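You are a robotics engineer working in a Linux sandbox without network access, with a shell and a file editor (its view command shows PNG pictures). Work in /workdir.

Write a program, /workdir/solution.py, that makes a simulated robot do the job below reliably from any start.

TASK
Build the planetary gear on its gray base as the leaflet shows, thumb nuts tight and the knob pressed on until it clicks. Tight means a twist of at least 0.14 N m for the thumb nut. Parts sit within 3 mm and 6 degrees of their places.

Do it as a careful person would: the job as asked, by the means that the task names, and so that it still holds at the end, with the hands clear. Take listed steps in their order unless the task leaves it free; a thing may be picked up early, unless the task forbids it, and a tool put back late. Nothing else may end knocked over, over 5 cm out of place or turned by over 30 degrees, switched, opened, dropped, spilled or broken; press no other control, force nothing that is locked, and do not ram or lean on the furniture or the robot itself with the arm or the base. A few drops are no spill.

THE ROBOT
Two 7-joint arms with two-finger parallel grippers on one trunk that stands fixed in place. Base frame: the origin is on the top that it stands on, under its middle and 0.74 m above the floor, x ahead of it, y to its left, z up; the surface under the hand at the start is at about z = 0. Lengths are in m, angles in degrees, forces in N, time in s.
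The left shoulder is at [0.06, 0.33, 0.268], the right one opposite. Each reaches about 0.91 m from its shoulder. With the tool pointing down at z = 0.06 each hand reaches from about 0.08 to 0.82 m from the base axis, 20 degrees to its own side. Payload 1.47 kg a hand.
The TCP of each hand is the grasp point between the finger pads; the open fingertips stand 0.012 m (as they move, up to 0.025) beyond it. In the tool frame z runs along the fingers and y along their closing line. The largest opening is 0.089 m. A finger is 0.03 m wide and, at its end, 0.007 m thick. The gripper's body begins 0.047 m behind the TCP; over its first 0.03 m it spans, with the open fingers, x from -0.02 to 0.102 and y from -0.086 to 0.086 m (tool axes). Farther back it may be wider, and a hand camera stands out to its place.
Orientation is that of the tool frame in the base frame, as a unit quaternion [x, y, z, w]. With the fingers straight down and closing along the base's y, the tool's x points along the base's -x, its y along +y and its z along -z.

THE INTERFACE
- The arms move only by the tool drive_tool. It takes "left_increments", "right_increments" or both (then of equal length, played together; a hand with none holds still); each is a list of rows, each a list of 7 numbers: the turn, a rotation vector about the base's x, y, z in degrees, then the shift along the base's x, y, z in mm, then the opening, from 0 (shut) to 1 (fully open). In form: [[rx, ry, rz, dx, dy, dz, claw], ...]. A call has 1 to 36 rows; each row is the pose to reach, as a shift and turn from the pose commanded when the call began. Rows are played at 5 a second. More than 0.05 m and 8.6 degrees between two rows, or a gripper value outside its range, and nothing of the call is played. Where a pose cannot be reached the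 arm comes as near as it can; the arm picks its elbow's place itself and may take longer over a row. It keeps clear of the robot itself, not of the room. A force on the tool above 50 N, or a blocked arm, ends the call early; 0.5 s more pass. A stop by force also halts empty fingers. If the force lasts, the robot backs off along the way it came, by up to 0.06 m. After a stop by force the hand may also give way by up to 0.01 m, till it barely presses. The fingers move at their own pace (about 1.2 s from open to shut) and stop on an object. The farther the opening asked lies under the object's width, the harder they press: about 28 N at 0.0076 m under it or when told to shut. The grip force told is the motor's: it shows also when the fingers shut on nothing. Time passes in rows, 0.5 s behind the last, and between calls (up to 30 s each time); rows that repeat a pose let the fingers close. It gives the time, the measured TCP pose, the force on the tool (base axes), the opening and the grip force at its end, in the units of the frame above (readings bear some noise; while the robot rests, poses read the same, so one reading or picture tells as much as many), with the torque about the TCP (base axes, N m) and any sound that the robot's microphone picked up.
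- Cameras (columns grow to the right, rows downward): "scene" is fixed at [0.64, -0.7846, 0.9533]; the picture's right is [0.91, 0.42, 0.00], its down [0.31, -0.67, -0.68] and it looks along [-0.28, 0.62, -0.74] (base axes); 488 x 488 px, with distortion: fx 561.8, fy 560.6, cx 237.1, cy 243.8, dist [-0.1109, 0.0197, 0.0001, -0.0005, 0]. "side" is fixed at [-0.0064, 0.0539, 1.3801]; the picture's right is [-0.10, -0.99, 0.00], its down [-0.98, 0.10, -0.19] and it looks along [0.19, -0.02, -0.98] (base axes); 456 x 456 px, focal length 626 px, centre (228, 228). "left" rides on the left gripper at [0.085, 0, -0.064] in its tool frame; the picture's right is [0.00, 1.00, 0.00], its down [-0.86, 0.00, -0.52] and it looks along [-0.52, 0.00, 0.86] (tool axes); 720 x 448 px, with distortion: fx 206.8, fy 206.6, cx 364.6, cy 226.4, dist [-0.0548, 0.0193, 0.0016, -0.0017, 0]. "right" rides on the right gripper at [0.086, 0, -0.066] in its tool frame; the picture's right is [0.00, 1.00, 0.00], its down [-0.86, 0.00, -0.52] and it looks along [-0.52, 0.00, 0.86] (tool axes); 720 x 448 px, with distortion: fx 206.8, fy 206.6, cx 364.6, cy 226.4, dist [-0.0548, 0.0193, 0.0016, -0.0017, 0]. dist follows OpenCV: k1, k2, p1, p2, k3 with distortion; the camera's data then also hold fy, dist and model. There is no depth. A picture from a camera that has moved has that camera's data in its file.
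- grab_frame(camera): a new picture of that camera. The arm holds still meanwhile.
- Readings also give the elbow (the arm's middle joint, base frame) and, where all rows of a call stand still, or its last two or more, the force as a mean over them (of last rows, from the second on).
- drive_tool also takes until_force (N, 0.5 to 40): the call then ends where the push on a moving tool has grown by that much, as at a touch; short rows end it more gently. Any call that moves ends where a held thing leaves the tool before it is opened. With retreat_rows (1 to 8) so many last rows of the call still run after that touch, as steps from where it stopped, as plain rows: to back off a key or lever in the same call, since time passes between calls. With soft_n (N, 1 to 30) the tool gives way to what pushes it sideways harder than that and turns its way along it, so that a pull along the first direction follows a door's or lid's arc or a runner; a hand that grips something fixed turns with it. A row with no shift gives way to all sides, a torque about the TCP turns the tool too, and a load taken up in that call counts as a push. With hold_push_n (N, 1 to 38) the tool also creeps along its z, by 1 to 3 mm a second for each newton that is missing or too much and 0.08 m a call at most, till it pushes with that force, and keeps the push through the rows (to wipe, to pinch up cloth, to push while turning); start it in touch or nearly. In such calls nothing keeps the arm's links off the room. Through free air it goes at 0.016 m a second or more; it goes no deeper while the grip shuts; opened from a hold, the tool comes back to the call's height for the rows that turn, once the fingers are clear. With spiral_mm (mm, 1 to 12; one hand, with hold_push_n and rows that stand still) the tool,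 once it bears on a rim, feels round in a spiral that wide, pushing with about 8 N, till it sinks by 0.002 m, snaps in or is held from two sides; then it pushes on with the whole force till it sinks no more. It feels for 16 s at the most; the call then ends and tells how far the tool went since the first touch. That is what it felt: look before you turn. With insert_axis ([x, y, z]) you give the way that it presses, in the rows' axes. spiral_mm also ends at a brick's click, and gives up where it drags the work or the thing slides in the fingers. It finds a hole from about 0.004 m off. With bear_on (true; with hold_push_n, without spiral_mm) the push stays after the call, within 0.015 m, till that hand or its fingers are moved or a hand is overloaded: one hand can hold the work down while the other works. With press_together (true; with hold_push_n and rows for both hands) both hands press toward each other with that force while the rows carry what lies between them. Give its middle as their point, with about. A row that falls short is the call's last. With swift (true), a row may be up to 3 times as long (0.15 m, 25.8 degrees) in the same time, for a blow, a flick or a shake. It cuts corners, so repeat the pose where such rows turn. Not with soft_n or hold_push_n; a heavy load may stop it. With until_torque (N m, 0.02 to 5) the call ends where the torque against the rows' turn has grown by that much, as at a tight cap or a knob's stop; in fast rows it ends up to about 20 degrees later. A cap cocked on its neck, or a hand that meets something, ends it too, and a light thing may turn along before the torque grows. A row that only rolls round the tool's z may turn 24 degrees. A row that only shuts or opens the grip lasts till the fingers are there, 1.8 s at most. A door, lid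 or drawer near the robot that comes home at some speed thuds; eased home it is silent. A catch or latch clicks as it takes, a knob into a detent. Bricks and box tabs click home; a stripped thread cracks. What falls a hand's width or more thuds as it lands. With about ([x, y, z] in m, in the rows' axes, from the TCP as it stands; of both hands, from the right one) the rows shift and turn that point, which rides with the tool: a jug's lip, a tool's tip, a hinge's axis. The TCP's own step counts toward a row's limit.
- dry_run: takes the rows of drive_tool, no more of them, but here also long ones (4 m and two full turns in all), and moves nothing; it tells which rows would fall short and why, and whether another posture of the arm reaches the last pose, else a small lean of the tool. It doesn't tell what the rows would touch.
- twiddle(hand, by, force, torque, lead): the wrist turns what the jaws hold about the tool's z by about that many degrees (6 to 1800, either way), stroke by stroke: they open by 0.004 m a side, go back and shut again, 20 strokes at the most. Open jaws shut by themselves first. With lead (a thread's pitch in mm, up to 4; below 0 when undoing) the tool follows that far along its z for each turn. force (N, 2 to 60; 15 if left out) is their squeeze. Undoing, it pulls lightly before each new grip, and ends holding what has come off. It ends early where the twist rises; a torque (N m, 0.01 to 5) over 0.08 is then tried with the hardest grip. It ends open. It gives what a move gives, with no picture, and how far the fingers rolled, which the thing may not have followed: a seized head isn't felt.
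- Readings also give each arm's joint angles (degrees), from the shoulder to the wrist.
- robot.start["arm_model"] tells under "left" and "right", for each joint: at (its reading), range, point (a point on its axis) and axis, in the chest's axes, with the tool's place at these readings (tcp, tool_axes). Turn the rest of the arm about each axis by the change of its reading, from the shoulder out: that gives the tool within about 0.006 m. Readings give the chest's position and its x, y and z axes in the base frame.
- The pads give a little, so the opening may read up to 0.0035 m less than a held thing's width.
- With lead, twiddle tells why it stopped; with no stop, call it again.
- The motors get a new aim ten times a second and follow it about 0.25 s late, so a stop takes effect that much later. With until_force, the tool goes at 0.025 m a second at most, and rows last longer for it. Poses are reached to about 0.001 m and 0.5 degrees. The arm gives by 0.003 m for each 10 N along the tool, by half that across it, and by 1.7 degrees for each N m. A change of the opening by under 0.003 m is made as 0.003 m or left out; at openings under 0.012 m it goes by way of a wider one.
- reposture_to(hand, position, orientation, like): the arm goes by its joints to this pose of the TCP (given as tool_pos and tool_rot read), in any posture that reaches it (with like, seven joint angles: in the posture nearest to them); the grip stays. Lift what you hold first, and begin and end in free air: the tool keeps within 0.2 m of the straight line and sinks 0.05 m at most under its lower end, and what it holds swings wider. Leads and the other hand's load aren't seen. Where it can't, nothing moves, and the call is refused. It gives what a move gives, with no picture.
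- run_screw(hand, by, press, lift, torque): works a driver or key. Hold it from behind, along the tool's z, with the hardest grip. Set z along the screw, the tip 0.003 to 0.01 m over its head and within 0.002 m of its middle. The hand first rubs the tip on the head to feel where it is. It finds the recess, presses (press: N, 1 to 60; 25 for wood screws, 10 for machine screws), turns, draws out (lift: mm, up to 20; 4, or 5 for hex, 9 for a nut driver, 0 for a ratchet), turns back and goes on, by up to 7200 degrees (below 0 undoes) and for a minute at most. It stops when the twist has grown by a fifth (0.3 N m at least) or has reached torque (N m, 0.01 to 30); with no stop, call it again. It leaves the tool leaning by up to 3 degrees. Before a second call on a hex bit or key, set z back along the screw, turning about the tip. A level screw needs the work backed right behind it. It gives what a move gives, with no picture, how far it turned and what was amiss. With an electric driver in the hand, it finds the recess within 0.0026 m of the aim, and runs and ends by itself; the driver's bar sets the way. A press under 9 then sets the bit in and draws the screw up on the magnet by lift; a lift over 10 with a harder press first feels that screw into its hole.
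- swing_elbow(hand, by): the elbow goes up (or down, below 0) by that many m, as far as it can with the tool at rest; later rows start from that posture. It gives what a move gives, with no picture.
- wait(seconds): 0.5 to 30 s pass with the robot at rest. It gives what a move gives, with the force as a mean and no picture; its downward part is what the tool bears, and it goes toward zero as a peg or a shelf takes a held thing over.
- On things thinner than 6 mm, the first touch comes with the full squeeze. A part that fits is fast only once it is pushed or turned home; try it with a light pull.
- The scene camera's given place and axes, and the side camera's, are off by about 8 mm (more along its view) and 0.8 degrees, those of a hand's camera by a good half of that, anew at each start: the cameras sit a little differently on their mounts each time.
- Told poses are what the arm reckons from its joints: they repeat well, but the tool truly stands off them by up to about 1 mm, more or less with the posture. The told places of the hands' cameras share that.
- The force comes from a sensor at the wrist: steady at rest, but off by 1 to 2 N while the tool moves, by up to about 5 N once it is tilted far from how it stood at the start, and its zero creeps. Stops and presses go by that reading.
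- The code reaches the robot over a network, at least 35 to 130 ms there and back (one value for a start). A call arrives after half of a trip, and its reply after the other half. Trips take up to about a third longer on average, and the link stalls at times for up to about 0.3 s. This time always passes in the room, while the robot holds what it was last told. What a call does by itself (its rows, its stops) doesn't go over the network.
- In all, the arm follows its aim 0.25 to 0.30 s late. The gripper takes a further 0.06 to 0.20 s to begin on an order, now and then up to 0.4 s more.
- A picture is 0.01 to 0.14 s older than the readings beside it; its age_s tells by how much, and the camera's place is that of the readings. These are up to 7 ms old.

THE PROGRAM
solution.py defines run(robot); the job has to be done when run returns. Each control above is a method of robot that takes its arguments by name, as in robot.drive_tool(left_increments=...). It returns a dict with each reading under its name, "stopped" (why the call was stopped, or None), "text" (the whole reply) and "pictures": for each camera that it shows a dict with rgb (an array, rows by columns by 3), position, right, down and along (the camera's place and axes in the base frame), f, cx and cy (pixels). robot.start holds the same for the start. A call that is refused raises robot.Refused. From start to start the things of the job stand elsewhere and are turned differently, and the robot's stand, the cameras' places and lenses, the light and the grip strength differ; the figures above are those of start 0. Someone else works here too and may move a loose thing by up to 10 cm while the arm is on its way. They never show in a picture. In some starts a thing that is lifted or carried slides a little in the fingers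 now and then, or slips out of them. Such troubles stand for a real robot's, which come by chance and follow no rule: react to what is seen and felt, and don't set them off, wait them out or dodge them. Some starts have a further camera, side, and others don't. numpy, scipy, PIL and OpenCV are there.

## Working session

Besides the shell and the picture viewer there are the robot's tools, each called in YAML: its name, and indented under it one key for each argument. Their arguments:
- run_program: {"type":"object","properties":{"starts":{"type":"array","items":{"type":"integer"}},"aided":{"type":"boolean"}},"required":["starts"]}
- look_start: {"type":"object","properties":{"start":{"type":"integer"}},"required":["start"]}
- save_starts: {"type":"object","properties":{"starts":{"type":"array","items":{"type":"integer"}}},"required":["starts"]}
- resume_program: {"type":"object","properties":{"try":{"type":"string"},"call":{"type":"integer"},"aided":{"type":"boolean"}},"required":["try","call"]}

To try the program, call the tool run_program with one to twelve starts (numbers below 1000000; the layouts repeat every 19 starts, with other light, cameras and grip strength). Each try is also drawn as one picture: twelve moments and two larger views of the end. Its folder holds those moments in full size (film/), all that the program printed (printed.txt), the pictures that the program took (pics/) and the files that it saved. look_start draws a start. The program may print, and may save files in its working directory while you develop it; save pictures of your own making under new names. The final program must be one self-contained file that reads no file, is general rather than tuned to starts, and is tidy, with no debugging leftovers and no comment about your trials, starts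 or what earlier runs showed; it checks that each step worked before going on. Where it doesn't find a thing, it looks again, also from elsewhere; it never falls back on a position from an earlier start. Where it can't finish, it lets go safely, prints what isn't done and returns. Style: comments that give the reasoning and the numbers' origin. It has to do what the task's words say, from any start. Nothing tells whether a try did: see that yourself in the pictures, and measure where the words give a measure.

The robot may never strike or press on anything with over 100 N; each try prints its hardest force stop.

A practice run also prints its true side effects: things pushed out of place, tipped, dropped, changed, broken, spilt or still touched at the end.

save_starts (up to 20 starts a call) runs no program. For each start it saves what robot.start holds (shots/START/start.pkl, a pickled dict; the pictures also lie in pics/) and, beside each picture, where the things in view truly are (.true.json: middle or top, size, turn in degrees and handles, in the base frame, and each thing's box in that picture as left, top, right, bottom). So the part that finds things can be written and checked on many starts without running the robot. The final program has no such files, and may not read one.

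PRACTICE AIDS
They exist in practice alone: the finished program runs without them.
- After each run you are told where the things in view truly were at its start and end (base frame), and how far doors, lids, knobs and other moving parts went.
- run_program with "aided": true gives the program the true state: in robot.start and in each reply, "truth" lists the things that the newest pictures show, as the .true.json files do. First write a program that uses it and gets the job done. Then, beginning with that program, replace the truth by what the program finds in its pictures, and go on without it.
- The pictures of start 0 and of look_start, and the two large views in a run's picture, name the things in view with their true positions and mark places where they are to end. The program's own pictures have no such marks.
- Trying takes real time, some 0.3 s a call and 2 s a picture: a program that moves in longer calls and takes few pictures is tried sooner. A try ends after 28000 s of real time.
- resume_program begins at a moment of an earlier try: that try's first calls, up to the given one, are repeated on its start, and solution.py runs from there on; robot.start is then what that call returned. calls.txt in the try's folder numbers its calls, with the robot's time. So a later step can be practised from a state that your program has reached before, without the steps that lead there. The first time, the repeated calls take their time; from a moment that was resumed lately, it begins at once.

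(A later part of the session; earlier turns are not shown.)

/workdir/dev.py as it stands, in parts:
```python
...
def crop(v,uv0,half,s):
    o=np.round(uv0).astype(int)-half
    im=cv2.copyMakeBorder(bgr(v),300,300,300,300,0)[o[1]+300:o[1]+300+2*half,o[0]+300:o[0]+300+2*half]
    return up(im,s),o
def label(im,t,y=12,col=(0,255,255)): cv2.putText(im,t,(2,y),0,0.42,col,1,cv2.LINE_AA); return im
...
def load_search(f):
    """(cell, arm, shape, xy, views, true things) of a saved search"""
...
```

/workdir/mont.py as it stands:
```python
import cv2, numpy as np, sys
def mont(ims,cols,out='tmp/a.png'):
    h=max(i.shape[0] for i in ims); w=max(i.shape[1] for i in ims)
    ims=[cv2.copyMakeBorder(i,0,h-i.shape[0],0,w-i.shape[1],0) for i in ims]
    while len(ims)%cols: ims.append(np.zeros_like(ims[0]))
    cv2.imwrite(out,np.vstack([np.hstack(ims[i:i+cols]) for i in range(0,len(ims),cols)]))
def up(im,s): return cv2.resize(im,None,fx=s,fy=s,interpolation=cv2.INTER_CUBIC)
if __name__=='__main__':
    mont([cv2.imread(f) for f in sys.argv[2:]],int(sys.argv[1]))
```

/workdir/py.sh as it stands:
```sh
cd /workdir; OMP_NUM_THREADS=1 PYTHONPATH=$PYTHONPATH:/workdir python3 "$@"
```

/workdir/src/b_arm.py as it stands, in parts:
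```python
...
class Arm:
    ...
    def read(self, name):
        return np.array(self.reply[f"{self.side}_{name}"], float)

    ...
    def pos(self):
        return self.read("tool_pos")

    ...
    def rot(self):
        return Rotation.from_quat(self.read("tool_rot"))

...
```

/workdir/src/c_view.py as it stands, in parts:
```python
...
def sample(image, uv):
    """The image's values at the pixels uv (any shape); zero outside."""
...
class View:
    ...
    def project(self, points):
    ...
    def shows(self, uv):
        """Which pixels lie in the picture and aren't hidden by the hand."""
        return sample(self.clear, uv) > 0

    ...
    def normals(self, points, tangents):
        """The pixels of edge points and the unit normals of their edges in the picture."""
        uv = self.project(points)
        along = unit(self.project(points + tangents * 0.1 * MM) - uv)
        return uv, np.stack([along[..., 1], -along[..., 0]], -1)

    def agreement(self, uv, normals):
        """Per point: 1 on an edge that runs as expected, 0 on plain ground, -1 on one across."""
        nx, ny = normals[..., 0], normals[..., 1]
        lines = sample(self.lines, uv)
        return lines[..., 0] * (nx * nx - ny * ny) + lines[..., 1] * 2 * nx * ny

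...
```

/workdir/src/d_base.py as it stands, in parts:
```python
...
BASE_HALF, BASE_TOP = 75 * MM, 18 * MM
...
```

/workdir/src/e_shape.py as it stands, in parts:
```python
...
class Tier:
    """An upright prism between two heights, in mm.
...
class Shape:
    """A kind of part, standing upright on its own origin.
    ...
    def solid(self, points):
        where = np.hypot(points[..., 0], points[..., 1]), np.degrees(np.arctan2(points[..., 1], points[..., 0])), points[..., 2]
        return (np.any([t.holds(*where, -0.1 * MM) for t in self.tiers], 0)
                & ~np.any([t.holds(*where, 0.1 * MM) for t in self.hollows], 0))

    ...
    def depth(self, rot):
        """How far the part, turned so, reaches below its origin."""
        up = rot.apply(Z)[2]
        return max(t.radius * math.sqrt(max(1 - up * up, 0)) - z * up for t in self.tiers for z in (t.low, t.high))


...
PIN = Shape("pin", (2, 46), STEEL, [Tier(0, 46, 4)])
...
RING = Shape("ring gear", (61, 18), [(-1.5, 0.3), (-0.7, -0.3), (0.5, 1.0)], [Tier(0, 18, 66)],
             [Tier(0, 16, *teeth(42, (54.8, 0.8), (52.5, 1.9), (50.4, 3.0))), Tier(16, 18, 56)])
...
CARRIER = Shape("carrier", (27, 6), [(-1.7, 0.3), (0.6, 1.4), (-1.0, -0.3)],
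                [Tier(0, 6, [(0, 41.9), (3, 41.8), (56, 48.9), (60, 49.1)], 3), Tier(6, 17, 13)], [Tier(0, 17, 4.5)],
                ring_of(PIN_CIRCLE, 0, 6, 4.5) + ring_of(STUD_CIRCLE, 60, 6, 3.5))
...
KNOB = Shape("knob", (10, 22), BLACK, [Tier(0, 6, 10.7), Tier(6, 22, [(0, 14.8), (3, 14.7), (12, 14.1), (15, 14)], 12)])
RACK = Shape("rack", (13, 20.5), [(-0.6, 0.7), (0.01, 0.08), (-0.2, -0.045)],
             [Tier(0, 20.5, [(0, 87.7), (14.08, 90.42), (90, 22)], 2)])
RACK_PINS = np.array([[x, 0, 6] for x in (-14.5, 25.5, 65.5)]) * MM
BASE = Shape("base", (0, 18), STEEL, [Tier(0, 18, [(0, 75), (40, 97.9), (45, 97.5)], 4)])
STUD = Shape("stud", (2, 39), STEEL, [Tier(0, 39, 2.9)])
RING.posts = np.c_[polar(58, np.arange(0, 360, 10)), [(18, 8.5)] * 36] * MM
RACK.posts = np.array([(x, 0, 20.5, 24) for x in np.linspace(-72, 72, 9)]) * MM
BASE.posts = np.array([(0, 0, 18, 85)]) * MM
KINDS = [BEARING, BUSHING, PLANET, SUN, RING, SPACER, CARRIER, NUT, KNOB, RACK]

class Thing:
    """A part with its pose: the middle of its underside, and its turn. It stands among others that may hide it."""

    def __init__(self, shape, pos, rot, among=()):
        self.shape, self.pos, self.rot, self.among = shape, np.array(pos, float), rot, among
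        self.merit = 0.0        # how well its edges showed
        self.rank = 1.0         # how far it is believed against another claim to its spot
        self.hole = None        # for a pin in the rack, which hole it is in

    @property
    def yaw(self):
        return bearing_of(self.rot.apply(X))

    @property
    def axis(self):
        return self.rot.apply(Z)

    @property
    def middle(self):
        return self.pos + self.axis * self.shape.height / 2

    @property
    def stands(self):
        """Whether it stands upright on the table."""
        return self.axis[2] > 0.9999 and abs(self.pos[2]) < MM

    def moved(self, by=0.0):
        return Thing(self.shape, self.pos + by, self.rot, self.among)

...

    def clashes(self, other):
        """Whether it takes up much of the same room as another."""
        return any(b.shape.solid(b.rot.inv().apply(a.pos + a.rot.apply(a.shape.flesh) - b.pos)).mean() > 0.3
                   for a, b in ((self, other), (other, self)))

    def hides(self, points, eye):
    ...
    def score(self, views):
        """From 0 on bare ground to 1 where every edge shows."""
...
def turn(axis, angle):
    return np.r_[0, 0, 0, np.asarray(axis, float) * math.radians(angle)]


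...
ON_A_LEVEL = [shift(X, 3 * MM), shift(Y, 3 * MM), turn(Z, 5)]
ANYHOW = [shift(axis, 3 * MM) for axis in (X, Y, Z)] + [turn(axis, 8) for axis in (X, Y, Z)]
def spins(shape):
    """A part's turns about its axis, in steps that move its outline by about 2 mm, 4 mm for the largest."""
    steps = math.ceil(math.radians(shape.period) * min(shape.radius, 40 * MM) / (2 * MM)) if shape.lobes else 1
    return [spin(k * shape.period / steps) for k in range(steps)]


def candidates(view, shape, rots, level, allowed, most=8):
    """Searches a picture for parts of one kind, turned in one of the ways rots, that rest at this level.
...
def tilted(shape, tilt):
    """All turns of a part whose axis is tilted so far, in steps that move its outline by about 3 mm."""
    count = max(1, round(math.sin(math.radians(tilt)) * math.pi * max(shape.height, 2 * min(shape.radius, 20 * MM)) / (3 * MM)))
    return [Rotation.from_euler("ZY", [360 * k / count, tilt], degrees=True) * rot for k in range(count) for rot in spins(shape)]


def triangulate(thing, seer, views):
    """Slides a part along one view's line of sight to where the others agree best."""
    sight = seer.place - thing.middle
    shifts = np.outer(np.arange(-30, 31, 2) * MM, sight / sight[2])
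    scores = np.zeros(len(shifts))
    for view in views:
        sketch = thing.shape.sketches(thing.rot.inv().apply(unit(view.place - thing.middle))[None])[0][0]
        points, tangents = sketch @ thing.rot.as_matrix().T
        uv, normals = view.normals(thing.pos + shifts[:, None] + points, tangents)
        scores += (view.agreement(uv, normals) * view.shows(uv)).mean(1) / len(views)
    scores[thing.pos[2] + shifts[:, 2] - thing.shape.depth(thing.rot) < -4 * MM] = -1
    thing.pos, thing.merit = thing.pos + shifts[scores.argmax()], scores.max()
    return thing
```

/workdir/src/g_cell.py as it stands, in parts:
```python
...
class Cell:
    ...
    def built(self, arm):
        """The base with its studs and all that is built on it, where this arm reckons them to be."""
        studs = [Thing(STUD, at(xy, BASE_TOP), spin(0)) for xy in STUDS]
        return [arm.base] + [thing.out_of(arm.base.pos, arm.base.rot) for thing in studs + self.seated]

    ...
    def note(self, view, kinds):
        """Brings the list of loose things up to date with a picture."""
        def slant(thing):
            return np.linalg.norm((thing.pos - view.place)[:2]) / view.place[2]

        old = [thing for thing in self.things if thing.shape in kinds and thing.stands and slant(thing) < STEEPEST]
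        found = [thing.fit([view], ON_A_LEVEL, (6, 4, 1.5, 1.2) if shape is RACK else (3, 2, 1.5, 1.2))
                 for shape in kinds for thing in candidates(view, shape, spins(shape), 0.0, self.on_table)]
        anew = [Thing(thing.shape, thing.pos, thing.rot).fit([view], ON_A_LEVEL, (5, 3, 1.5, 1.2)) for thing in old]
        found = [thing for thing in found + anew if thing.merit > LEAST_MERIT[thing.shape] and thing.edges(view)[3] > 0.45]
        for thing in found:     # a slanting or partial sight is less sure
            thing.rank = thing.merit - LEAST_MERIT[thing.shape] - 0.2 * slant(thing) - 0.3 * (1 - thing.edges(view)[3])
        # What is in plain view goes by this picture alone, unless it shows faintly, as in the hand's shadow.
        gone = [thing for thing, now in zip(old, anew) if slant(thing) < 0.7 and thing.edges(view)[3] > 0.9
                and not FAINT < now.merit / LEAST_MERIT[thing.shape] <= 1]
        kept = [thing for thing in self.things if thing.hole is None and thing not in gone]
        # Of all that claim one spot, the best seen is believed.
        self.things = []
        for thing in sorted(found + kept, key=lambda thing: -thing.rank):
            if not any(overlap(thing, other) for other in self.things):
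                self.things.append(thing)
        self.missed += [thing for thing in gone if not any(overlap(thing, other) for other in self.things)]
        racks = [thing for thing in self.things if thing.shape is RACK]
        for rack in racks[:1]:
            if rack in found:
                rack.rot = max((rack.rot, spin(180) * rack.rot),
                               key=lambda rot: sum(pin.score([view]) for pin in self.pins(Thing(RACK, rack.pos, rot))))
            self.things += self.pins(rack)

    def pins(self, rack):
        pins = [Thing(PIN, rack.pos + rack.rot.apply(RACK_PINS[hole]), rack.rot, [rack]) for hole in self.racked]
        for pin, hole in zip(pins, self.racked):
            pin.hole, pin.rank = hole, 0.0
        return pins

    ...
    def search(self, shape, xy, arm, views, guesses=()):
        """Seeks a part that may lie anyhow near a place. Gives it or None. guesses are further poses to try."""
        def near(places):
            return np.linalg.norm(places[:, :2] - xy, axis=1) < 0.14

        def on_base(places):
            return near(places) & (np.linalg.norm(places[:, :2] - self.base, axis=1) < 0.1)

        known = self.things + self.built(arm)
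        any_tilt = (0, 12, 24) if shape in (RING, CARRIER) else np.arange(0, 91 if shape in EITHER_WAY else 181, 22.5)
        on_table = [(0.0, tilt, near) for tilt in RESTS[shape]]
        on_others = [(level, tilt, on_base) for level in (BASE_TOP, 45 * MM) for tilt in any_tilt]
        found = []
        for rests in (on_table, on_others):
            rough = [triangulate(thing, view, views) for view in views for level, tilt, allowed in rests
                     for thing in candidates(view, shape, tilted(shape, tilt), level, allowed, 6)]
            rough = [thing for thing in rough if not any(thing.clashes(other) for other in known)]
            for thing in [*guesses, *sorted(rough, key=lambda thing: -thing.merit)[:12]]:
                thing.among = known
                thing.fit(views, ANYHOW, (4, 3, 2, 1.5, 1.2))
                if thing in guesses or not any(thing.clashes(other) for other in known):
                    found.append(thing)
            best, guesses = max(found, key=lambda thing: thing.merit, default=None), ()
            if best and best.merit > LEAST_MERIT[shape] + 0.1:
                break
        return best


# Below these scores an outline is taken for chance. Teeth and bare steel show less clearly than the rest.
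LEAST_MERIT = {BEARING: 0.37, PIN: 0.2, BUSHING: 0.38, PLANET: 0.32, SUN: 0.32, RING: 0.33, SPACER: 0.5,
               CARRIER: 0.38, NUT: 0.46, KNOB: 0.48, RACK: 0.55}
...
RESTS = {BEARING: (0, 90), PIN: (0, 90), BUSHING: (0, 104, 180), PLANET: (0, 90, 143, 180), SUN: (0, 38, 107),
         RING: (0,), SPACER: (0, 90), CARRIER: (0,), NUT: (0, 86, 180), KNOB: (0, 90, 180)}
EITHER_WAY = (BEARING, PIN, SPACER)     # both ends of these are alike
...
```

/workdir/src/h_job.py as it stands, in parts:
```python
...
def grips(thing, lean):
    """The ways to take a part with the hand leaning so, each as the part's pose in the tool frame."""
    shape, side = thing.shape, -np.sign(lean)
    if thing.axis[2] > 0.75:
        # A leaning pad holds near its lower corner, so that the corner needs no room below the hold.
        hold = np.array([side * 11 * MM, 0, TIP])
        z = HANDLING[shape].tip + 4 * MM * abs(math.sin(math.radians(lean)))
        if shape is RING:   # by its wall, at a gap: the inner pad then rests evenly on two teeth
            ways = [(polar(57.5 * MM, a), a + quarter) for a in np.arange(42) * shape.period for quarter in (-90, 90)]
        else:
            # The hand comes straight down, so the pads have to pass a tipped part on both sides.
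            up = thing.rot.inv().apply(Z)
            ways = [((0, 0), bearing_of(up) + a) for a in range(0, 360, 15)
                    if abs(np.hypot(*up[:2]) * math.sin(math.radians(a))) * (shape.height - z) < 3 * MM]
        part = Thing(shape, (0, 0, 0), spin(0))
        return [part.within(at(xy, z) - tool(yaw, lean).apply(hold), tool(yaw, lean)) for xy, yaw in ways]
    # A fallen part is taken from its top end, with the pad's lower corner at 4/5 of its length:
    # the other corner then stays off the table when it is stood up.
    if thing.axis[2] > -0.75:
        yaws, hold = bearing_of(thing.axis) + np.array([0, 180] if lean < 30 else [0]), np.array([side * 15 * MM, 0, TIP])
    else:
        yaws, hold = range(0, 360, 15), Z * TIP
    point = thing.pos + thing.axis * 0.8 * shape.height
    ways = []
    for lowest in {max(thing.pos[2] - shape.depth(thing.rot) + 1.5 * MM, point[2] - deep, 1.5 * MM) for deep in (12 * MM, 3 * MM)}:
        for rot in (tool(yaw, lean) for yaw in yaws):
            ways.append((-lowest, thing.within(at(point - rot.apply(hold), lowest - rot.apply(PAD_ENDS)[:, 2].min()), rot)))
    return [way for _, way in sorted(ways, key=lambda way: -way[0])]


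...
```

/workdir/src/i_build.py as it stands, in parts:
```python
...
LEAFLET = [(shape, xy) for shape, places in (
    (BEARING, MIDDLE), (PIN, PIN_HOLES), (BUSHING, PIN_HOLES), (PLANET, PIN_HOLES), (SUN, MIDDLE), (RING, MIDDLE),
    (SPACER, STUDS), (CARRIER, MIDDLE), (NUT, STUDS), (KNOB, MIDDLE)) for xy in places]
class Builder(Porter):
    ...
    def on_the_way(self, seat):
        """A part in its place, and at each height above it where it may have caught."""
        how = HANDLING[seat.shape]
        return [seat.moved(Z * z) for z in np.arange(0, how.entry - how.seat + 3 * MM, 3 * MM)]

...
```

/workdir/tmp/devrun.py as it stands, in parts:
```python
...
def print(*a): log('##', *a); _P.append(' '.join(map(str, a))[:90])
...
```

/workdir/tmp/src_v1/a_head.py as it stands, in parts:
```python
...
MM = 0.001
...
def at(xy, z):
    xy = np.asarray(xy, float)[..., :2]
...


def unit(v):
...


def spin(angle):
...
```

```bash
cd /workdir; cat > tmp/t23.py <<'E'
import os,sys; os.chdir('/workdir'); sys.path.insert(0,'.')
from dev import *
from multiprocessing import Pool
def job(f):
    c,arm,sh,xy,V,T=load_search(f); t0=time.process_time()
    shape,sxy=LEAFLET[len(c.seated)]
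    seat=c.seat(arm,shape,sxy); near=np.linalg.norm(xy-seat.pos[:2])<0.14
    c.things=[t for t in c.things if not (t.shape is sh and not t.stands and t.pos[2]<0.0055 or t.shape is PIN and abs(t.axis[2])<0.9)]
    r=c.search(sh,xy,arm,V,c.on_the_way(seat) if near else ())
    known=c.things+c.built(arm)
    T=[t for t in T if not any(k.shape is sh and np.linalg.norm(k.middle-t['centre'])<0.008 for k in known)]
    o='%s %s %-4s %2.0fs '%(f[5:8]+f[14:16],f[-7:-4],sh.name[:4],time.process_time()-t0)
    near=[t for t in T if np.hypot(*(np.array(t['centre'][:2])-xy))<0.15]
    if r:
        t=min(T,key=lambda t:np.linalg.norm(t['centre']-r.middle),default=None)
        e=np.linalg.norm(t['centre']-r.middle)*1000 if t else -1
        o+='m%.2f z%.0f t%.0f e%.0f'%(r.merit,r.middle[2]*1000,math.degrees(math.acos(np.clip(r.axis[2],-1,1))),e)
    o+=' |'+' '.join('z%.0f t%.0f'%(t['centre'][2]*1000,t['tilt']) for t in near)
    return o
cv2.setNumThreads(1)
fs=sorted(glob.glob('runs/0[3-9]*_*/search*.pkl'))
if len(sys.argv)>1: fs=[f for f in fs if re.search(sys.argv[1],f)]
with Pool(2) as p: L=p.map(job,fs,1)
for i in range(0,len(L),2): print('%-58s%s'%(L[i],L[i+1] if i+1<len(L) else ''))
E
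time sh py.sh tmp/t23.py
```

```text
03247 048 pin   3s m0.52 z23 t2 e2 |z23 t0                03247 141 sun  246s m0.23 z17 t105 e295 |
03247 145 sun  20s m0.25 z29 t100 e138 |                  03247 150 sun  24s m0.21 z21 t109 e220 |
03247 155 sun  26s m0.27 z24 t105 e214 |                  03247 160 sun  25s m0.28 z26 t106 e213 |
03247 165 sun  28s m0.25 z8 t109 e75 |                    03250 090 ring  1s m0.53 z9 t0 e2 |z9 t0
03250 120 spac 16s m0.46 z32 t2 e2 |z31 t0                03347 052 bush  1s m0.61 z11 t1 e2 |z10 t0
03347 062 bush  8s m0.39 z26 t105 e2 |z26 t104            03351 042 pin   5s m0.43 z20 t89 e38 |z4 t90
03351 063 pin   5s m0.54 z2 t89 e4 |z4 t90                03351 069 pin   4s m0.49 z19 t90 e94 |z4 t90
03351 085 pin   4s m0.36 z19 t89 e276 |                   03351 101 pin   4s m0.35 z18 t91 e280 |
03351 117 pin   4s m0.34 z20 t87 e158 |                   03352 034 bear  1s m0.68 z6 t1 e2 |z6 t0
03352 040 bear  1s m0.62 z5 t1 e2 |z6 t180                03352 067 pin   3s m0.52 z28 t3 e2 |z29 t0
03352 073 bush  3s m0.53 z29 t6 e1 |z28 t0                03352 092 plan 19s m0.50 z9 t1 e1 |z10 t0
03352 102 plan 17s m0.54 z31 t1 e2 |z32 t0                03352 120 spac 11s m0.51 z65 t19 e1 |z65 t17
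03352 136 spac 13s m0.44 z32 t1 e2 |z31 t0                03352 154 thum  7s m0.44 z52 t1 e-1 |
03352 159 thum  2s m0.65 z11 t178 e-1 |                   03352 164 thum  2s m0.44 z10 t91 e-1 |
03353 060 bush  7s m0.40 z9 t103 e3 |z8 t104              03353 076 bush  8s m0.44 z9 t103 e3 |z8 t104
03353 092 bush  8s m0.42 z9 t103 e3 |z8 t104              03353 108 bush  8s m0.43 z9 t103 e3 |z8 t104
03353 124 bush  8s m0.42 z9 t103 e3 |z8 t104              03454 035 bear  1s m0.67 z5 t2 e3 |z6 t0
03455 064 bush  3s m0.63 z11 t1 e2 |z10 t0                03457 034 bear  1s m0.58 z6 t5 e2 |z6 t0
03458 055 pin   3s m0.46 z9 t89 e139 |z29 t0              03458 060 pin   3s m0.52 z10 t91 e178 |z29 t0
03458 071 pin   2s m0.40 z17 t90 e151 |z29 t0             03458 091 pin   2s m0.45 z30 t2 e2 |z29 t0
03458 171 spac 12s m0.46 z33 t1 e2 |z31 t0                03459 038 bear  1s m0.61 z18 t12 e3 |z19 t16
03459 043 bear  1s m0.52 z19 t4 e1 |z19 t18               03460 038 bear  1s m0.48 z18 t3 e2 |z20 t19
03460 121 spac 13s m0.40 z32 t1 e2 |z31 t0                03461 065 bush  1s m0.55 z11 t1 e3 |z10 t0
03461 079 plan 11s m0.56 z9 t0 e2 |z10 t0                 
real	5m9.002s
user	10m2.495s
sys	0m3.580s
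```

```bash
cd /workdir; cat > tmp/t24.py <<'E'
from dev import *
ims=[]
for f in ('141','145'):
    c,arm,sh,xy,V,T=load_search('/workdir/runs/032_start47/search%s.pkl'%f); print(xy)
    for v in V:
        uv=v.project(np.array([0.358,-0.034,0.02])); im,o=crop(v,np.clip(uv,0,[720,448]),50,3); label(im,'%s %s'%(f,np.round(uv))); ims.append(im)
cv2.imwrite('/workdir/tmp/a.png',np.vstack([np.hstack(ims[:4]),np.hstack(ims[4:])]))
E
sh py.sh tmp/t24.py; grep -n "sun" runs/032_start47/log.txt | cut -c1-140 | tail -12
```

```text
[0.31464649 0.37819134]
[ 0.185      -0.03180866]
588:#F sun gear sun[208 -119]27
592:## The sun gear: it is no longer where it was seen.
604:#S sun  pic 155 at [208 -119] 4 views 480s [238.7 -118.3 19.1] tilt 95 m0.28 TRUE [119.3 84.3 7.9] yaw 8 tilt 38
605:#F sun gear sun[207 -118]28
609:## The sun gear: it is no longer where it was seen.
621:#S sun  pic 160 at [207 -118] 4 views 495s [239.0 -157.9 19.8] tilt 95 m0.28 TRUE [119.0 123.9 7.2] yaw 11 tilt 38
622:#F sun gear sun[207 -158]28
626:## The sun gear: it is no longer where it was seen.
639:#S sun  pic 165 at [207 -158] 4 views 578s [236.8 -157.7 21.4] tilt 86 m0.30 TRUE [121.2 123.7 5.6] yaw -6 tilt 38
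640:#F sun gear sun[205 -157]30
645:## The sun gear: it is no longer where it was seen.
646:## Stopped: the sun gear could not be built in. Not done: sun gear, ring gear, spacer, spacer, spacer, carrier, thumb nut, thumb nut, th
```

View /workdir/tmp/a.png

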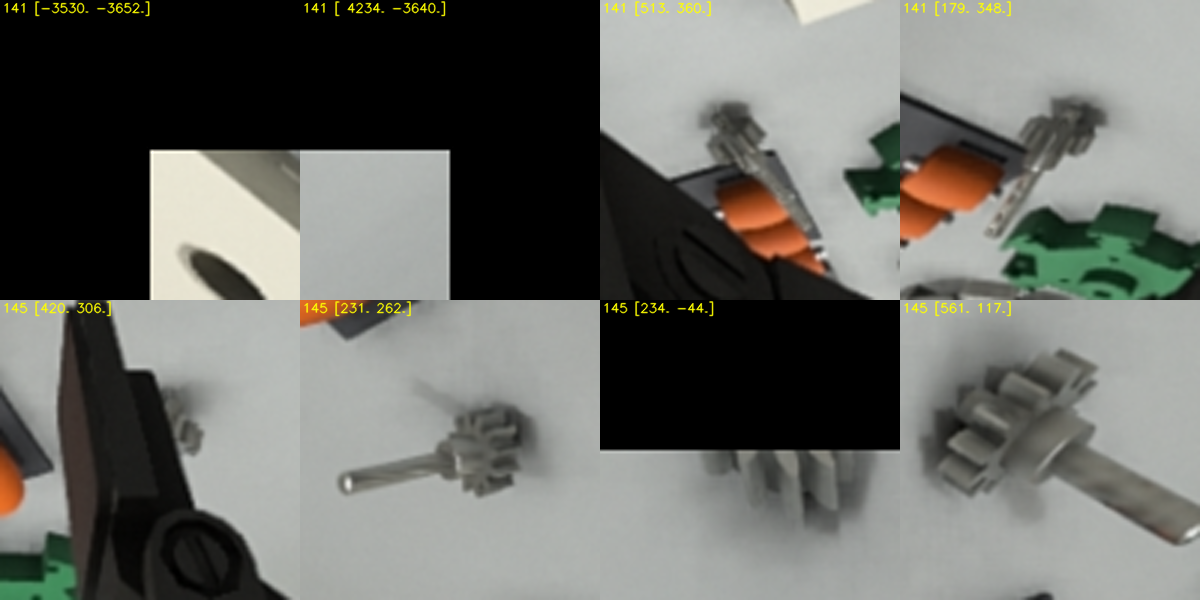

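```bash
cd /workdir; python3 - <<'E'
import re
def sub(f,a,b,cnt=1):
    s=open(f).read(); assert a in s,(f,a); open(f,'w').write(s.replace(a,b,cnt))
e='src/e_shape.py'; g='src/g_cell.py'
sub(e,'''RACK = Shape("rack", (13, 20.5), [(-0.6, 0.7), (0.01, 0.08), (-0.2, -0.045)],
             [Tier(0, 20.5, [(0, 87.7), (14.08, 90.42), (90, 22)], 2)])
RACK_PINS = np.array([[x, 0, 6] for x in (-14.5, 25.5, 65.5)]) * MM
''','''RACK_HOLES = (-14.4, 25.6, 65.6, -60.1)     # the last one has no pin
RACK_PINS = np.array([[x, 0, 6] for x in RACK_HOLES[:3]]) * MM
RACK = Shape("rack", (13, 20.5), [(-0.6, 0.7), (0.01, 0.08), (-0.2, -0.045)],
             [Tier(0, 20.5, [(0, 87.7), (14.08, 90.42), (90, 22)], 2)], marks=[(x, 0, 20.5, 4.2) for x in RACK_HOLES])
''')
sub(e,'''RACK.posts = np.array([(x, 0, 20.5, 24) for x in np.linspace(-72, 72, 9)]) * MM
BASE.posts = np.array([(0, 0, 18, 85)]) * MM
''','''RACK.posts = np.array([(x, 0, 20.5, 22.5) for x in range(-66, 67, 12)]
                      + [(x, y, 20.5, 10) for x in (-80, 80) for y in (-14, 14)]) * MM
BASE.posts = np.array([(0, 0, 18, 66)] + [(x, y, 18, 16) for x in range(-60, 61, 12) for y in range(-60, 61, 12)
                                          if 60 in (abs(x), abs(y))]) * MM
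''')
sub(e,'''    def clashes(self, other):
        """Whether it takes up much of the same room as another."""
        return any(b.shape.solid(b.rot.inv().apply(a.pos + a.rot.apply(a.shape.flesh) - b.pos)).mean() > 0.3
                   for a, b in ((self, other), (other, self)))
''','''    def sunk(self, others):
        """The largest share of its bulk, or of another's, that would take up the same room."""
        near = [other for other in others
                if np.linalg.norm(other.middle - self.middle) < other.shape.radius + self.shape.radius + 50 * MM]
        return max((b.shape.solid(b.rot.inv().apply(a.pos + a.rot.apply(a.shape.flesh) - b.pos)).mean()
                    for other in near for a, b in ((self, other), (other, self))), default=0.0)
''')
sub(e,'''    @property
    def stands(self):''','''    @property
    def tilt(self):
        return math.degrees(math.acos(np.clip(self.axis[2], -1, 1)))

    @property
    def bottom(self):
        return self.pos[2] - self.shape.depth(self.rot)

    @property
    def stands(self):''')
sub(e,'''    scores[thing.pos[2] + shifts[:, 2] - thing.shape.depth(thing.rot) < -4 * MM] = -1
''','''    scores[thing.bottom + shifts[:, 2] < -4 * MM] = -1
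''')
sub('src/h_job.py','thing.pos[2] - shape.depth(thing.rot) + 1.5','thing.bottom + 1.5')
sub(g,'''        found = [thing.fit([view], ON_A_LEVEL, (6, 4, 1.5, 1.2) if shape is RACK else (3, 2, 1.5, 1.2))
                 for shape in kinds for thing in candidates(view, shape, spins(shape), 0.0, self.on_table)]
''','''        found = [thing for shape in kinds for thing in candidates(view, shape, spins(shape), 0.0, self.on_table)]
        # The rack's outline is the same either way round; its holes tell which way it lies.
        found += [Thing(RACK, thing.pos, spin(180) * thing.rot) for thing in found if thing.shape is RACK]
        for thing in found:
            thing.fit([view], ON_A_LEVEL, (6, 4, 1.5, 1.2) if thing.shape is RACK else (3, 2, 1.5, 1.2))
''')
sub(g,'''        racks = [thing for thing in self.things if thing.shape is RACK]
        for rack in racks[:1]:
            if rack in found:
                rack.rot = max((rack.rot, spin(180) * rack.rot),
                               key=lambda rot: sum(pin.score([view]) for pin in self.pins(Thing(RACK, rack.pos, rot))))
            self.things += self.pins(rack)
''','''        for rack in [thing for thing in self.things if thing.shape is RACK][:1]:
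            self.things += self.pins(rack)
''')
s=open(g).read()
a=s.index('        known = self.things + self.built(arm)\n        any_tilt'); b=s.index('# Below these scores')
s=s[:a]+'''        known = self.things + self.built(arm)
        any_tilt = (0, 12, 24) if shape in (RING, CARRIER) else np.arange(0, 91 if shape in EITHER_WAY else 181, 22.5)
        on_table = [(0.0, tilt, near) for tilt in RESTS[shape]]
        on_others = [(level, tilt, on_base) for level in (BASE_TOP, 45 * MM) for tilt in any_tilt]
        found = [settled(thing, views, known) for thing in guesses]
        for rests in (on_table, on_others):
            rough = [triangulate(thing, view, views) for view in views for level, tilt, allowed in rests
                     for thing in candidates(view, shape, tilted(shape, tilt), level, allowed, 6)]
            distinct = []
            for thing in sorted(rough, key=lambda thing: -thing.merit):
                if len(distinct) < 16 and not any(alike(thing, other) for other in distinct) and thing.sunk(known) < 0.3:
                    distinct.append(thing)
            found += [settled(thing, views, known) for thing in distinct]
            best = max(found, key=lambda thing: thing.merit, default=None)
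            if best and best.merit > LEAST_MERIT[shape] + 0.1:
                break
        return best


'''+s[b:]
s+='''

def alike(one, other):
    return np.linalg.norm(one.middle - other.middle) < 4 * MM and one.axis @ other.axis > 0.97


def settled(thing, views, known):
    """Fits a part to the pictures, and marks down a pose that it couldn't keep among the known things."""
    shape, thing.among = thing.shape, known
    fits = [thing.fit(views, ANYHOW, (4, 3, 2, 1.5, 1.2))]
    rest = min(RESTS[shape], key=lambda tilt: abs(tilt - thing.tilt))
    if abs(rest - thing.tilt) < 20 and thing.bottom < 8 * MM:
        lying = Thing(shape, thing.pos, Rotation.from_rotvec(unit(np.cross(Z, thing.axis)) * (rest - thing.tilt), True) * thing.rot, known)
        lying.pos += thing.middle - lying.middle
        lying.pos[2] -= lying.bottom
        fits.append(lying.fit(views, ON_A_LEVEL + [turn(lying.axis, 5)] * (0 < rest < 180), (3, 2, 1.5, 1.2)))
    # The fit is good to some 2.5 mm in height.
    thing.merit -= 0.04 if thing.moved(-Z * 5 * MM).sunk(known) > 0 else 0.25
    for fit in fits:
        fit.merit -= 2 * fit.moved(Z * 2.5 * MM).sunk(known)
        if shape is PIN and fit.tilt > 45:      # any straight edge looks like a lying pin, but goes on beyond its ends
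            fit.merit -= max(fit.moved(side * fit.axis * 50 * MM).score(views) for side in (-1, 1))
    return max(fits, key=lambda fit: fit.merit)
'''
open(g,'w').write(s)
E
time sh py.sh tmp/t23.py '03(3|4|250|247_.*048)'
```

```text
03347 052 bush  2s m0.61 z10 t0 e2 |z10 t0                03347 062 bush  7s m0.35 z26 t105 e2 |z26 t104
03351 042 pin  19s m0.20 z4 t90 e29 |z4 t90               03351 063 pin  21s m0.34 z4 t90 e3 |z4 t90
03351 069 pin   9s m0.28 z23 t0 e122 |z4 t90              03351 085 pin  21s m0.25 z4 t90 e110 |
03351 101 pin  21s m0.23 z4 t90 e110 |                    03351 117 pin  21s m0.18 z4 t90 e110 |
03352 034 bear  2s m0.67 z6 t0 e2 |z6 t0                  03352 040 bear  1s m0.62 z6 t0 e2 |z6 t180
03352 067 pin   4s m0.32 z41 t2 e12 |z29 t0               03352 073 bush  7s m0.49 z29 t0 e1 |z28 t0
03352 092 plan 20s m0.47 z10 t0 e1 |z10 t0                03352 102 plan 84s m0.41 z31 t1 e2 |z32 t0
03352 120 spac 12s m0.43 z65 t19 e1 |z65 t17              03352 136 spac 14s m0.40 z32 t2 e2 |z31 t0
03352 154 thum  8s m0.21 z45 t113 e-1 |                   03352 159 thum  3s m0.64 z11 t180 e-1 |
03352 164 thum  2s m0.40 z10 t86 e-1 |                    03353 060 bush  9s m0.38 z8 t104 e3 |z8 t104
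03353 076 bush 10s m0.41 z8 t104 e3 |z8 t104              03353 092 bush 10s m0.42 z8 t104 e3 |z8 t104
03353 108 bush  9s m0.42 z8 t104 e3 |z8 t104              03353 124 bush  9s m0.41 z8 t104 e3 |z8 t104
03454 035 bear  1s m0.67 z6 t0 e2 |z6 t0                  03455 064 bush  5s m0.61 z10 t0 e2 |z10 t0
03457 034 bear  2s m0.57 z6 t0 e2 |z6 t0                  03458 055 pin   3s m0.33 z41 t2 e12 |z29 t0
03458 060 pin   4s m0.18 z23 t0 e193 |z29 t0              03458 071 pin   3s m0.35 z40 t1 e11 |z29 t0
03458 091 pin   6s m0.30 z41 t3 e13 |z29 t0               03458 171 spac 13s m0.42 z33 t1 e2 |z31 t0
03459 038 bear  3s m0.33 z21 t5 e3 |z19 t16               03459 043 bear  3s m0.28 z24 t19 e6 |z19 t18
03460 038 bear  4s m0.25 z29 t57 e10 |z20 t19             03460 121 spac 14s m0.36 z32 t1 e2 |z31 t0
03461 065 bush  2s m0.52 z10 t0 e2 |z10 t0                03461 079 plan 13s m0.55 z10 t0 e2 |z10 t0
real	3m27.276s
user	6m46.515s
sys	0m0.369s
```

```bash
cd /workdir; cat > tmp/t24.py <<'E'
from dev import *
rows=[]
for f,p in (('033_start52/search154',None),('033_start51/search042',0),('033_start51/search069',0),('033_start51/search063',0)):
    c,arm,sh,xy,V,T=load_search('/workdir/runs/%s.pkl'%f)
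    if p is None: p=c.seat(arm,*LEAFLET[len(c.seated)]).middle; print(p,xy)
    else: p=min((np.array(t['centre']) for t in T if t['tilt']>45),key=lambda q:np.hypot(*(q[:2]-xy))); print(p,xy)
    ims=[]
    for v in V:
        uv=v.project(p); im,o=crop(v,np.clip(uv,0,[720,448]),50,3); label(im,'%s %s'%(f[-3:],np.round(uv))); ims.append(im)
    rows.append(np.hstack(ims))
cv2.imwrite('/workdir/tmp/a.png',np.vstack(rows))
E
sh py.sh tmp/t24.py
```

```text
[0.27804809 0.18024022 0.061     ] [0.2966 0.1871]
[0.328 0.018 0.004] [0.3275 0.0578]
[0.472 0.022 0.004] [0.47105207 0.02010908]
[0.328 0.018 0.004] [0.31486734 0.12866451]
```

View /workdir/tmp/a.png

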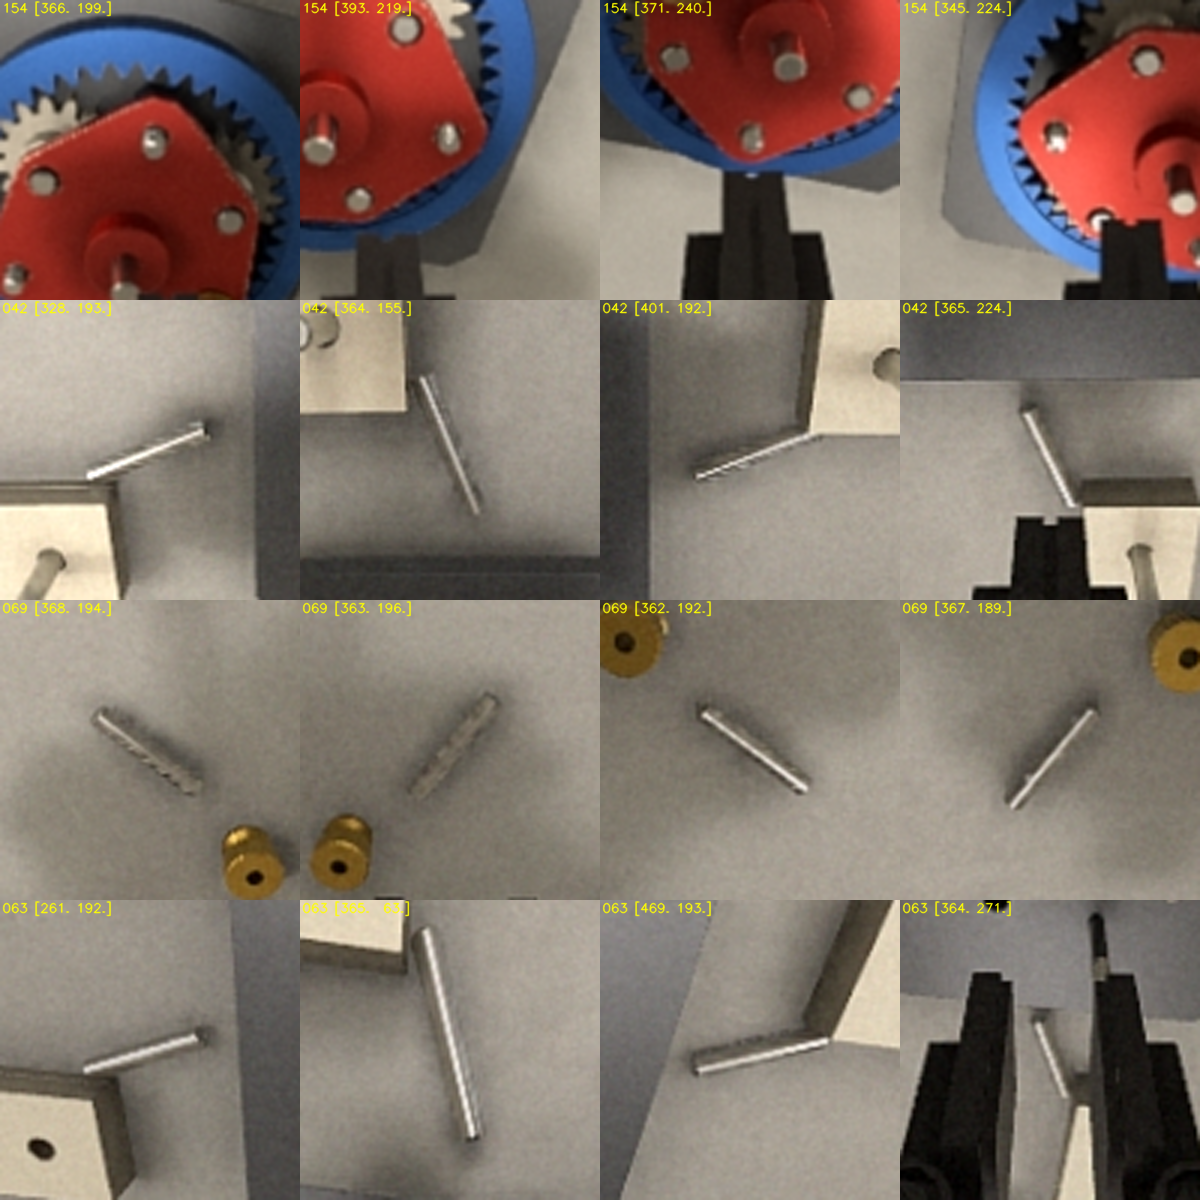

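```bash
cd /workdir; cat > tmp/t25.py <<'E'
from dev import *
def streak(t,views,lo,hi):
    out=[]
    for v in views:
        pts=t.pos+np.linspace(lo,hi,12)[:,None]*MM*t.axis
        uv,n=v.normals(pts,t.axis)
        w=v.focal[0]*3.5*MM/np.linalg.norm(t.middle-v.place)
        a=np.max([v.agreement(uv+n*k*w,n) for k in np.linspace(-1,1,7)],0)
        s=v.shows(uv)
        if s.any(): out.append(a[s].mean())
    return np.mean(out) if out else 0
for f in ('033_start51/search042','033_start51/search069','033_start51/search063','033_start51/search085','034_start58/search055','034_start58/search060','034_start58/search071'):
    c,arm,sh,xy,V,T=load_search('/workdir/runs/%s.pkl'%f)
    tr=[np.array(t['centre']) for t in T if t['tilt']>45]; known=[t for t in c.things if t.tilt<45]+c.built(arm)
    rough=[]
    for v in V:
        for t in candidates(v,sh,tilted(sh,90),0.0,lambda p:np.linalg.norm(p[:,:2]-xy,axis=1)<0.14,12):
            m0=t.merit; t.among=known; t.fit(V,ON_A_LEVEL,(3,2,1.5,1.2))
            e=min([np.linalg.norm(t.middle-q)*1000 for q in tr]+[999])
            rough.append((round(streak(t,V,2,44)-max(streak(t,V,50,70),streak(t,V,-24,-4)),2),'e%.0f r%.2f m%.2f s%.2f sunk%.2f'%(e,m0,t.merit,streak(t,V,2,44),t.sunk(known))))
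    rough.sort(reverse=True); print(f[-3:],len(rough),rough[:3],'\n    F',[r for r in rough if int(r[1].split()[0][1:])>10][:3])
c,arm,sh,xy,V,T=load_search('/workdir/runs/033_start52/search154.pkl')
ims=[crop(v,v.project(at(c.base,0.05)),75,2)[0] for v in V]; cv2.imwrite('/workdir/tmp/a.png',np.hstack(ims)); print([(t.shape.name,t.pos.round(3)) for t in c.seated[-2:]])
E
sh py.sh tmp/t25.py; grep "#S thum\|#D thum" runs/033_start52/log.txt
```

```text
042 48 [(np.float64(0.74), 'e30 r0.51 m0.25 s0.83 sunk0.00'), (np.float64(0.69), 'e34 r0.45 m0.25 s0.73 sunk0.33'), (np.float64(0.64), 'e38 r0.51 m0.41 s0.71 sunk0.89')] 
    F [(np.float64(0.74), 'e30 r0.51 m0.25 s0.83 sunk0.00'), (np.float64(0.69), 'e34 r0.45 m0.25 s0.73 sunk0.33'), (np.float64(0.64), 'e38 r0.51 m0.41 s0.71 sunk0.89')]
069 48 [(np.float64(0.62), 'e4 r0.49 m0.28 s0.80 sunk0.00'), (np.float64(0.54), 'e113 r0.60 m0.38 s0.66 sunk0.98'), (np.float64(0.28), 'e102 r0.52 m0.32 s0.93 sunk0.00')] 
    F [(np.float64(0.54), 'e113 r0.60 m0.38 s0.66 sunk0.98'), (np.float64(0.28), 'e102 r0.52 m0.32 s0.93 sunk0.00'), (np.float64(0.21), 'e101 r0.51 m0.34 s0.92 sunk0.00')]
063 48 [(np.float64(0.82), 'e37 r0.48 m0.20 s0.86 sunk0.22'), (np.float64(0.66), 'e31 r0.44 m0.21 s0.71 sunk0.00'), (np.float64(0.64), 'e34 r0.52 m0.29 s0.74 sunk0.63')] 
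    F [(np.float64(0.82), 'e37 r0.48 m0.20 s0.86 sunk0.22'), (np.float64(0.66), 'e31 r0.44 m0.21 s0.71 sunk0.00'), (np.float64(0.64), 'e34 r0.52 m0.29 s0.74 sunk0.63')]
085 48 [(np.float64(0.65), 'e110 r0.38 m0.23 s0.70 sunk0.07'), (np.float64(0.47), 'e110 r0.48 m0.30 s0.52 sunk0.00'), (np.float64(0.45), 'e111 r0.62 m0.51 s0.51 sunk0.82')] 
    F [(np.float64(0.65), 'e110 r0.38 m0.23 s0.70 sunk0.07'), (np.float64(0.47), 'e110 r0.48 m0.30 s0.52 sunk0.00'), (np.float64(0.45), 'e111 r0.62 m0.51 s0.51 sunk0.82')]
055 48 [(np.float64(0.38), 'e999 r0.49 m0.31 s0.54 sunk0.10'), (np.float64(0.29), 'e999 r0.53 m0.33 s0.53 sunk0.15'), (np.float64(0.29), 'e999 r0.48 m0.21 s0.84 sunk0.77')] 
    F [(np.float64(0.38), 'e999 r0.49 m0.31 s0.54 sunk0.10'), (np.float64(0.29), 'e999 r0.53 m0.33 s0.53 sunk0.15'), (np.float64(0.29), 'e999 r0.48 m0.21 s0.84 sunk0.77')]
060 48 [(np.float64(0.28), 'e999 r0.58 m0.21 s0.54 sunk0.00'), (np.float64(0.25), 'e999 r0.57 m0.20 s0.57 sunk0.00'), (np.float64(0.24), 'e999 r0.54 m0.18 s0.58 sunk0.00')] 
    F [(np.float64(0.28), 'e999 r0.58 m0.21 s0.54 sunk0.00'), (np.float64(0.25), 'e999 r0.57 m0.20 s0.57 sunk0.00'), (np.float64(0.24), 'e999 r0.54 m0.18 s0.58 sunk0.00')]
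071 48 [(np.float64(0.72), 'e999 r0.49 m0.28 s0.77 sunk0.00'), (np.float64(0.69), 'e999 r0.49 m0.32 s0.72 sunk0.00'), (np.float64(0.69), 'e999 r0.44 m0.32 s0.73 sunk0.00')] 
    F [(np.float64(0.72), 'e999 r0.49 m0.28 s0.77 sunk0.00'), (np.float64(0.69), 'e999 r0.49 m0.32 s0.72 sunk0.00'), (np.float64(0.69), 'e999 r0.44 m0.32 s0.73 sunk0.00')]
[('carrier', array([0.   , 0.   , 0.044])), ('thumb nut', array([0.019, 0.033, 0.05 ]))]
#D thumb nut near [354.2 206.4 160.1]
#S thum pic 154 at [297 187] 4 views 7s [335.5 215.4 52.5] tilt 1 m0.44 
#S thum pic 159 at [336 214] 4 views 2s [459.9 247.9 11.2] tilt 178 m0.65 
#S thum pic 164 at [189 -140] 4 views 2s [188.8 -141.6 9.7] tilt 91 m0.44 
```

View /workdir/tmp/a.png

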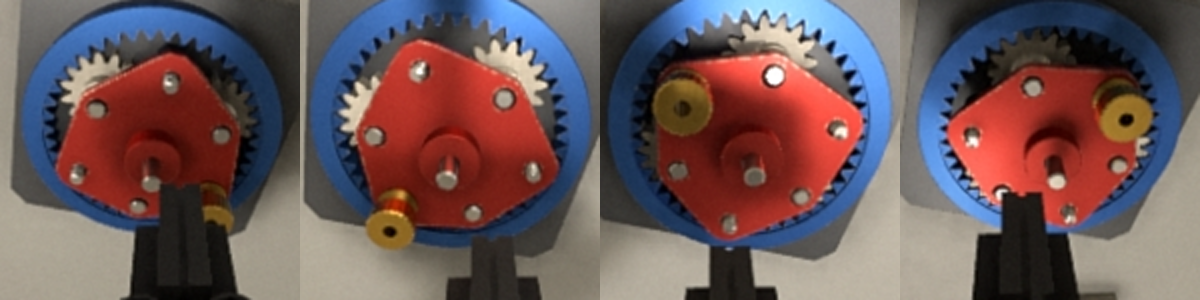

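```bash
cd /workdir; cat > tmp/t25.py <<'E'
from dev import *
def streak(pin,views):
    along=np.r_[np.linspace(2,44,12),np.linspace(50,66,5),np.linspace(-20,-4,5)]*MM
    out=[]
    for view in views:
        uv,normals=view.normals(pin.pos+along[:,None]*pin.axis,pin.axis)
        across=normals*view.focal[0]*MM/np.linalg.norm(pin.middle-view.place)
        lines=np.max([view.agreement(uv+k*across,normals) for k in np.linspace(-3.5,3.5,7)],0)
        step=np.abs(sample(view.tone,uv+7*across)-sample(view.tone,uv-7*across)).sum(1)
        if view.shows(uv[:12]).mean()>0.7:
            out.append(lines[:12].mean()-max(lines[12:17].mean(),lines[17:].mean(),0)-np.median(step[:12]))
    return sum(out)/max(len(out),2)
for f in ('033_start51/search042','033_start51/search069','033_start51/search063','033_start51/search085','033_start51/search101','034_start58/search055','034_start58/search060','034_start58/search071'):
    c,arm,sh,xy,V,T=load_search('/workdir/runs/%s.pkl'%f)
    tr=[np.array(t['centre']) for t in T if t['tilt']>45]; known=[t for t in c.things if t.tilt<45]+c.built(arm)
    rough=[]; t0=time.time()
    for v in V:
        for t in candidates(v,sh,tilted(sh,90),0.0,lambda p:np.linalg.norm(p[:,:2]-xy,axis=1)<0.14,400):
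            rough.append((streak(t,V),t))
    rough.sort(key=lambda r:-r[0]); out=[]
    for s,t in rough[:10]:
        t.among=known; t.fit(V,ON_A_LEVEL,(3,2,1.5,1.2)); e=min([np.linalg.norm(t.middle-q)*1000 for q in tr]+[999])
        out.append((streak(t,V),'%.2f>%.2f e%.0f'%(s,streak(t,V),e)))
    print(f[-3:],len(rough),'%.0fs'%(time.time()-t0),[o[1] for o in sorted(out,reverse=True)[:7]])
E
sh py.sh tmp/t25.py
```

```text
042 819 4s ['0.21>0.32 e4', '0.20>0.26 e4', '0.10>0.21 e10', '0.17>0.13 e36', '0.13>0.12 e5', '0.09>0.09 e68', '0.24>0.03 e38']
069 1237 4s ['0.63>0.64 e2', '0.61>0.64 e2', '0.65>0.64 e2', '0.60>0.59 e3', '0.55>0.50 e3', '0.46>0.49 e4', '0.44>0.47 e4']
063 801 4s ['0.34>0.35 e3', '0.31>0.35 e7', '0.37>0.35 e3', '0.28>0.30 e2', '0.26>0.30 e3', '0.29>0.28 e37', '0.21>0.24 e4']
085 726 4s ['0.26>0.21 e107', '0.16>0.15 e107', '0.10>0.11 e110', '0.22>0.11 e111', '0.16>0.11 e111', '0.26>0.07 e114', '0.02>0.07 e107']
101 705 4s ['0.21>0.16 e109', '0.18>0.15 e107', '0.06>0.13 e107', '0.30>0.11 e111', '0.04>0.09 e111', '0.10>-0.00 e115', '0.09>-0.00 e114']
055 1139 4s ['0.18>0.18 e999', '0.13>0.18 e999', '0.10>0.16 e999', '0.11>0.14 e999', '0.12>0.10 e999', '0.11>0.10 e999', '0.10>0.08 e999']
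060 1523 5s ['0.13>0.19 e999', '0.18>0.14 e999', '0.12>0.11 e999', '0.12>0.11 e999', '0.16>0.10 e999', '0.11>0.09 e999', '0.06>0.07 e999']
071 962 3s ['0.15>0.18 e999', '0.12>0.16 e999', '0.12>0.16 e999', '0.09>0.16 e999', '0.09>0.14 e999', '0.09>0.14 e999', '0.09>0.12 e999']
```

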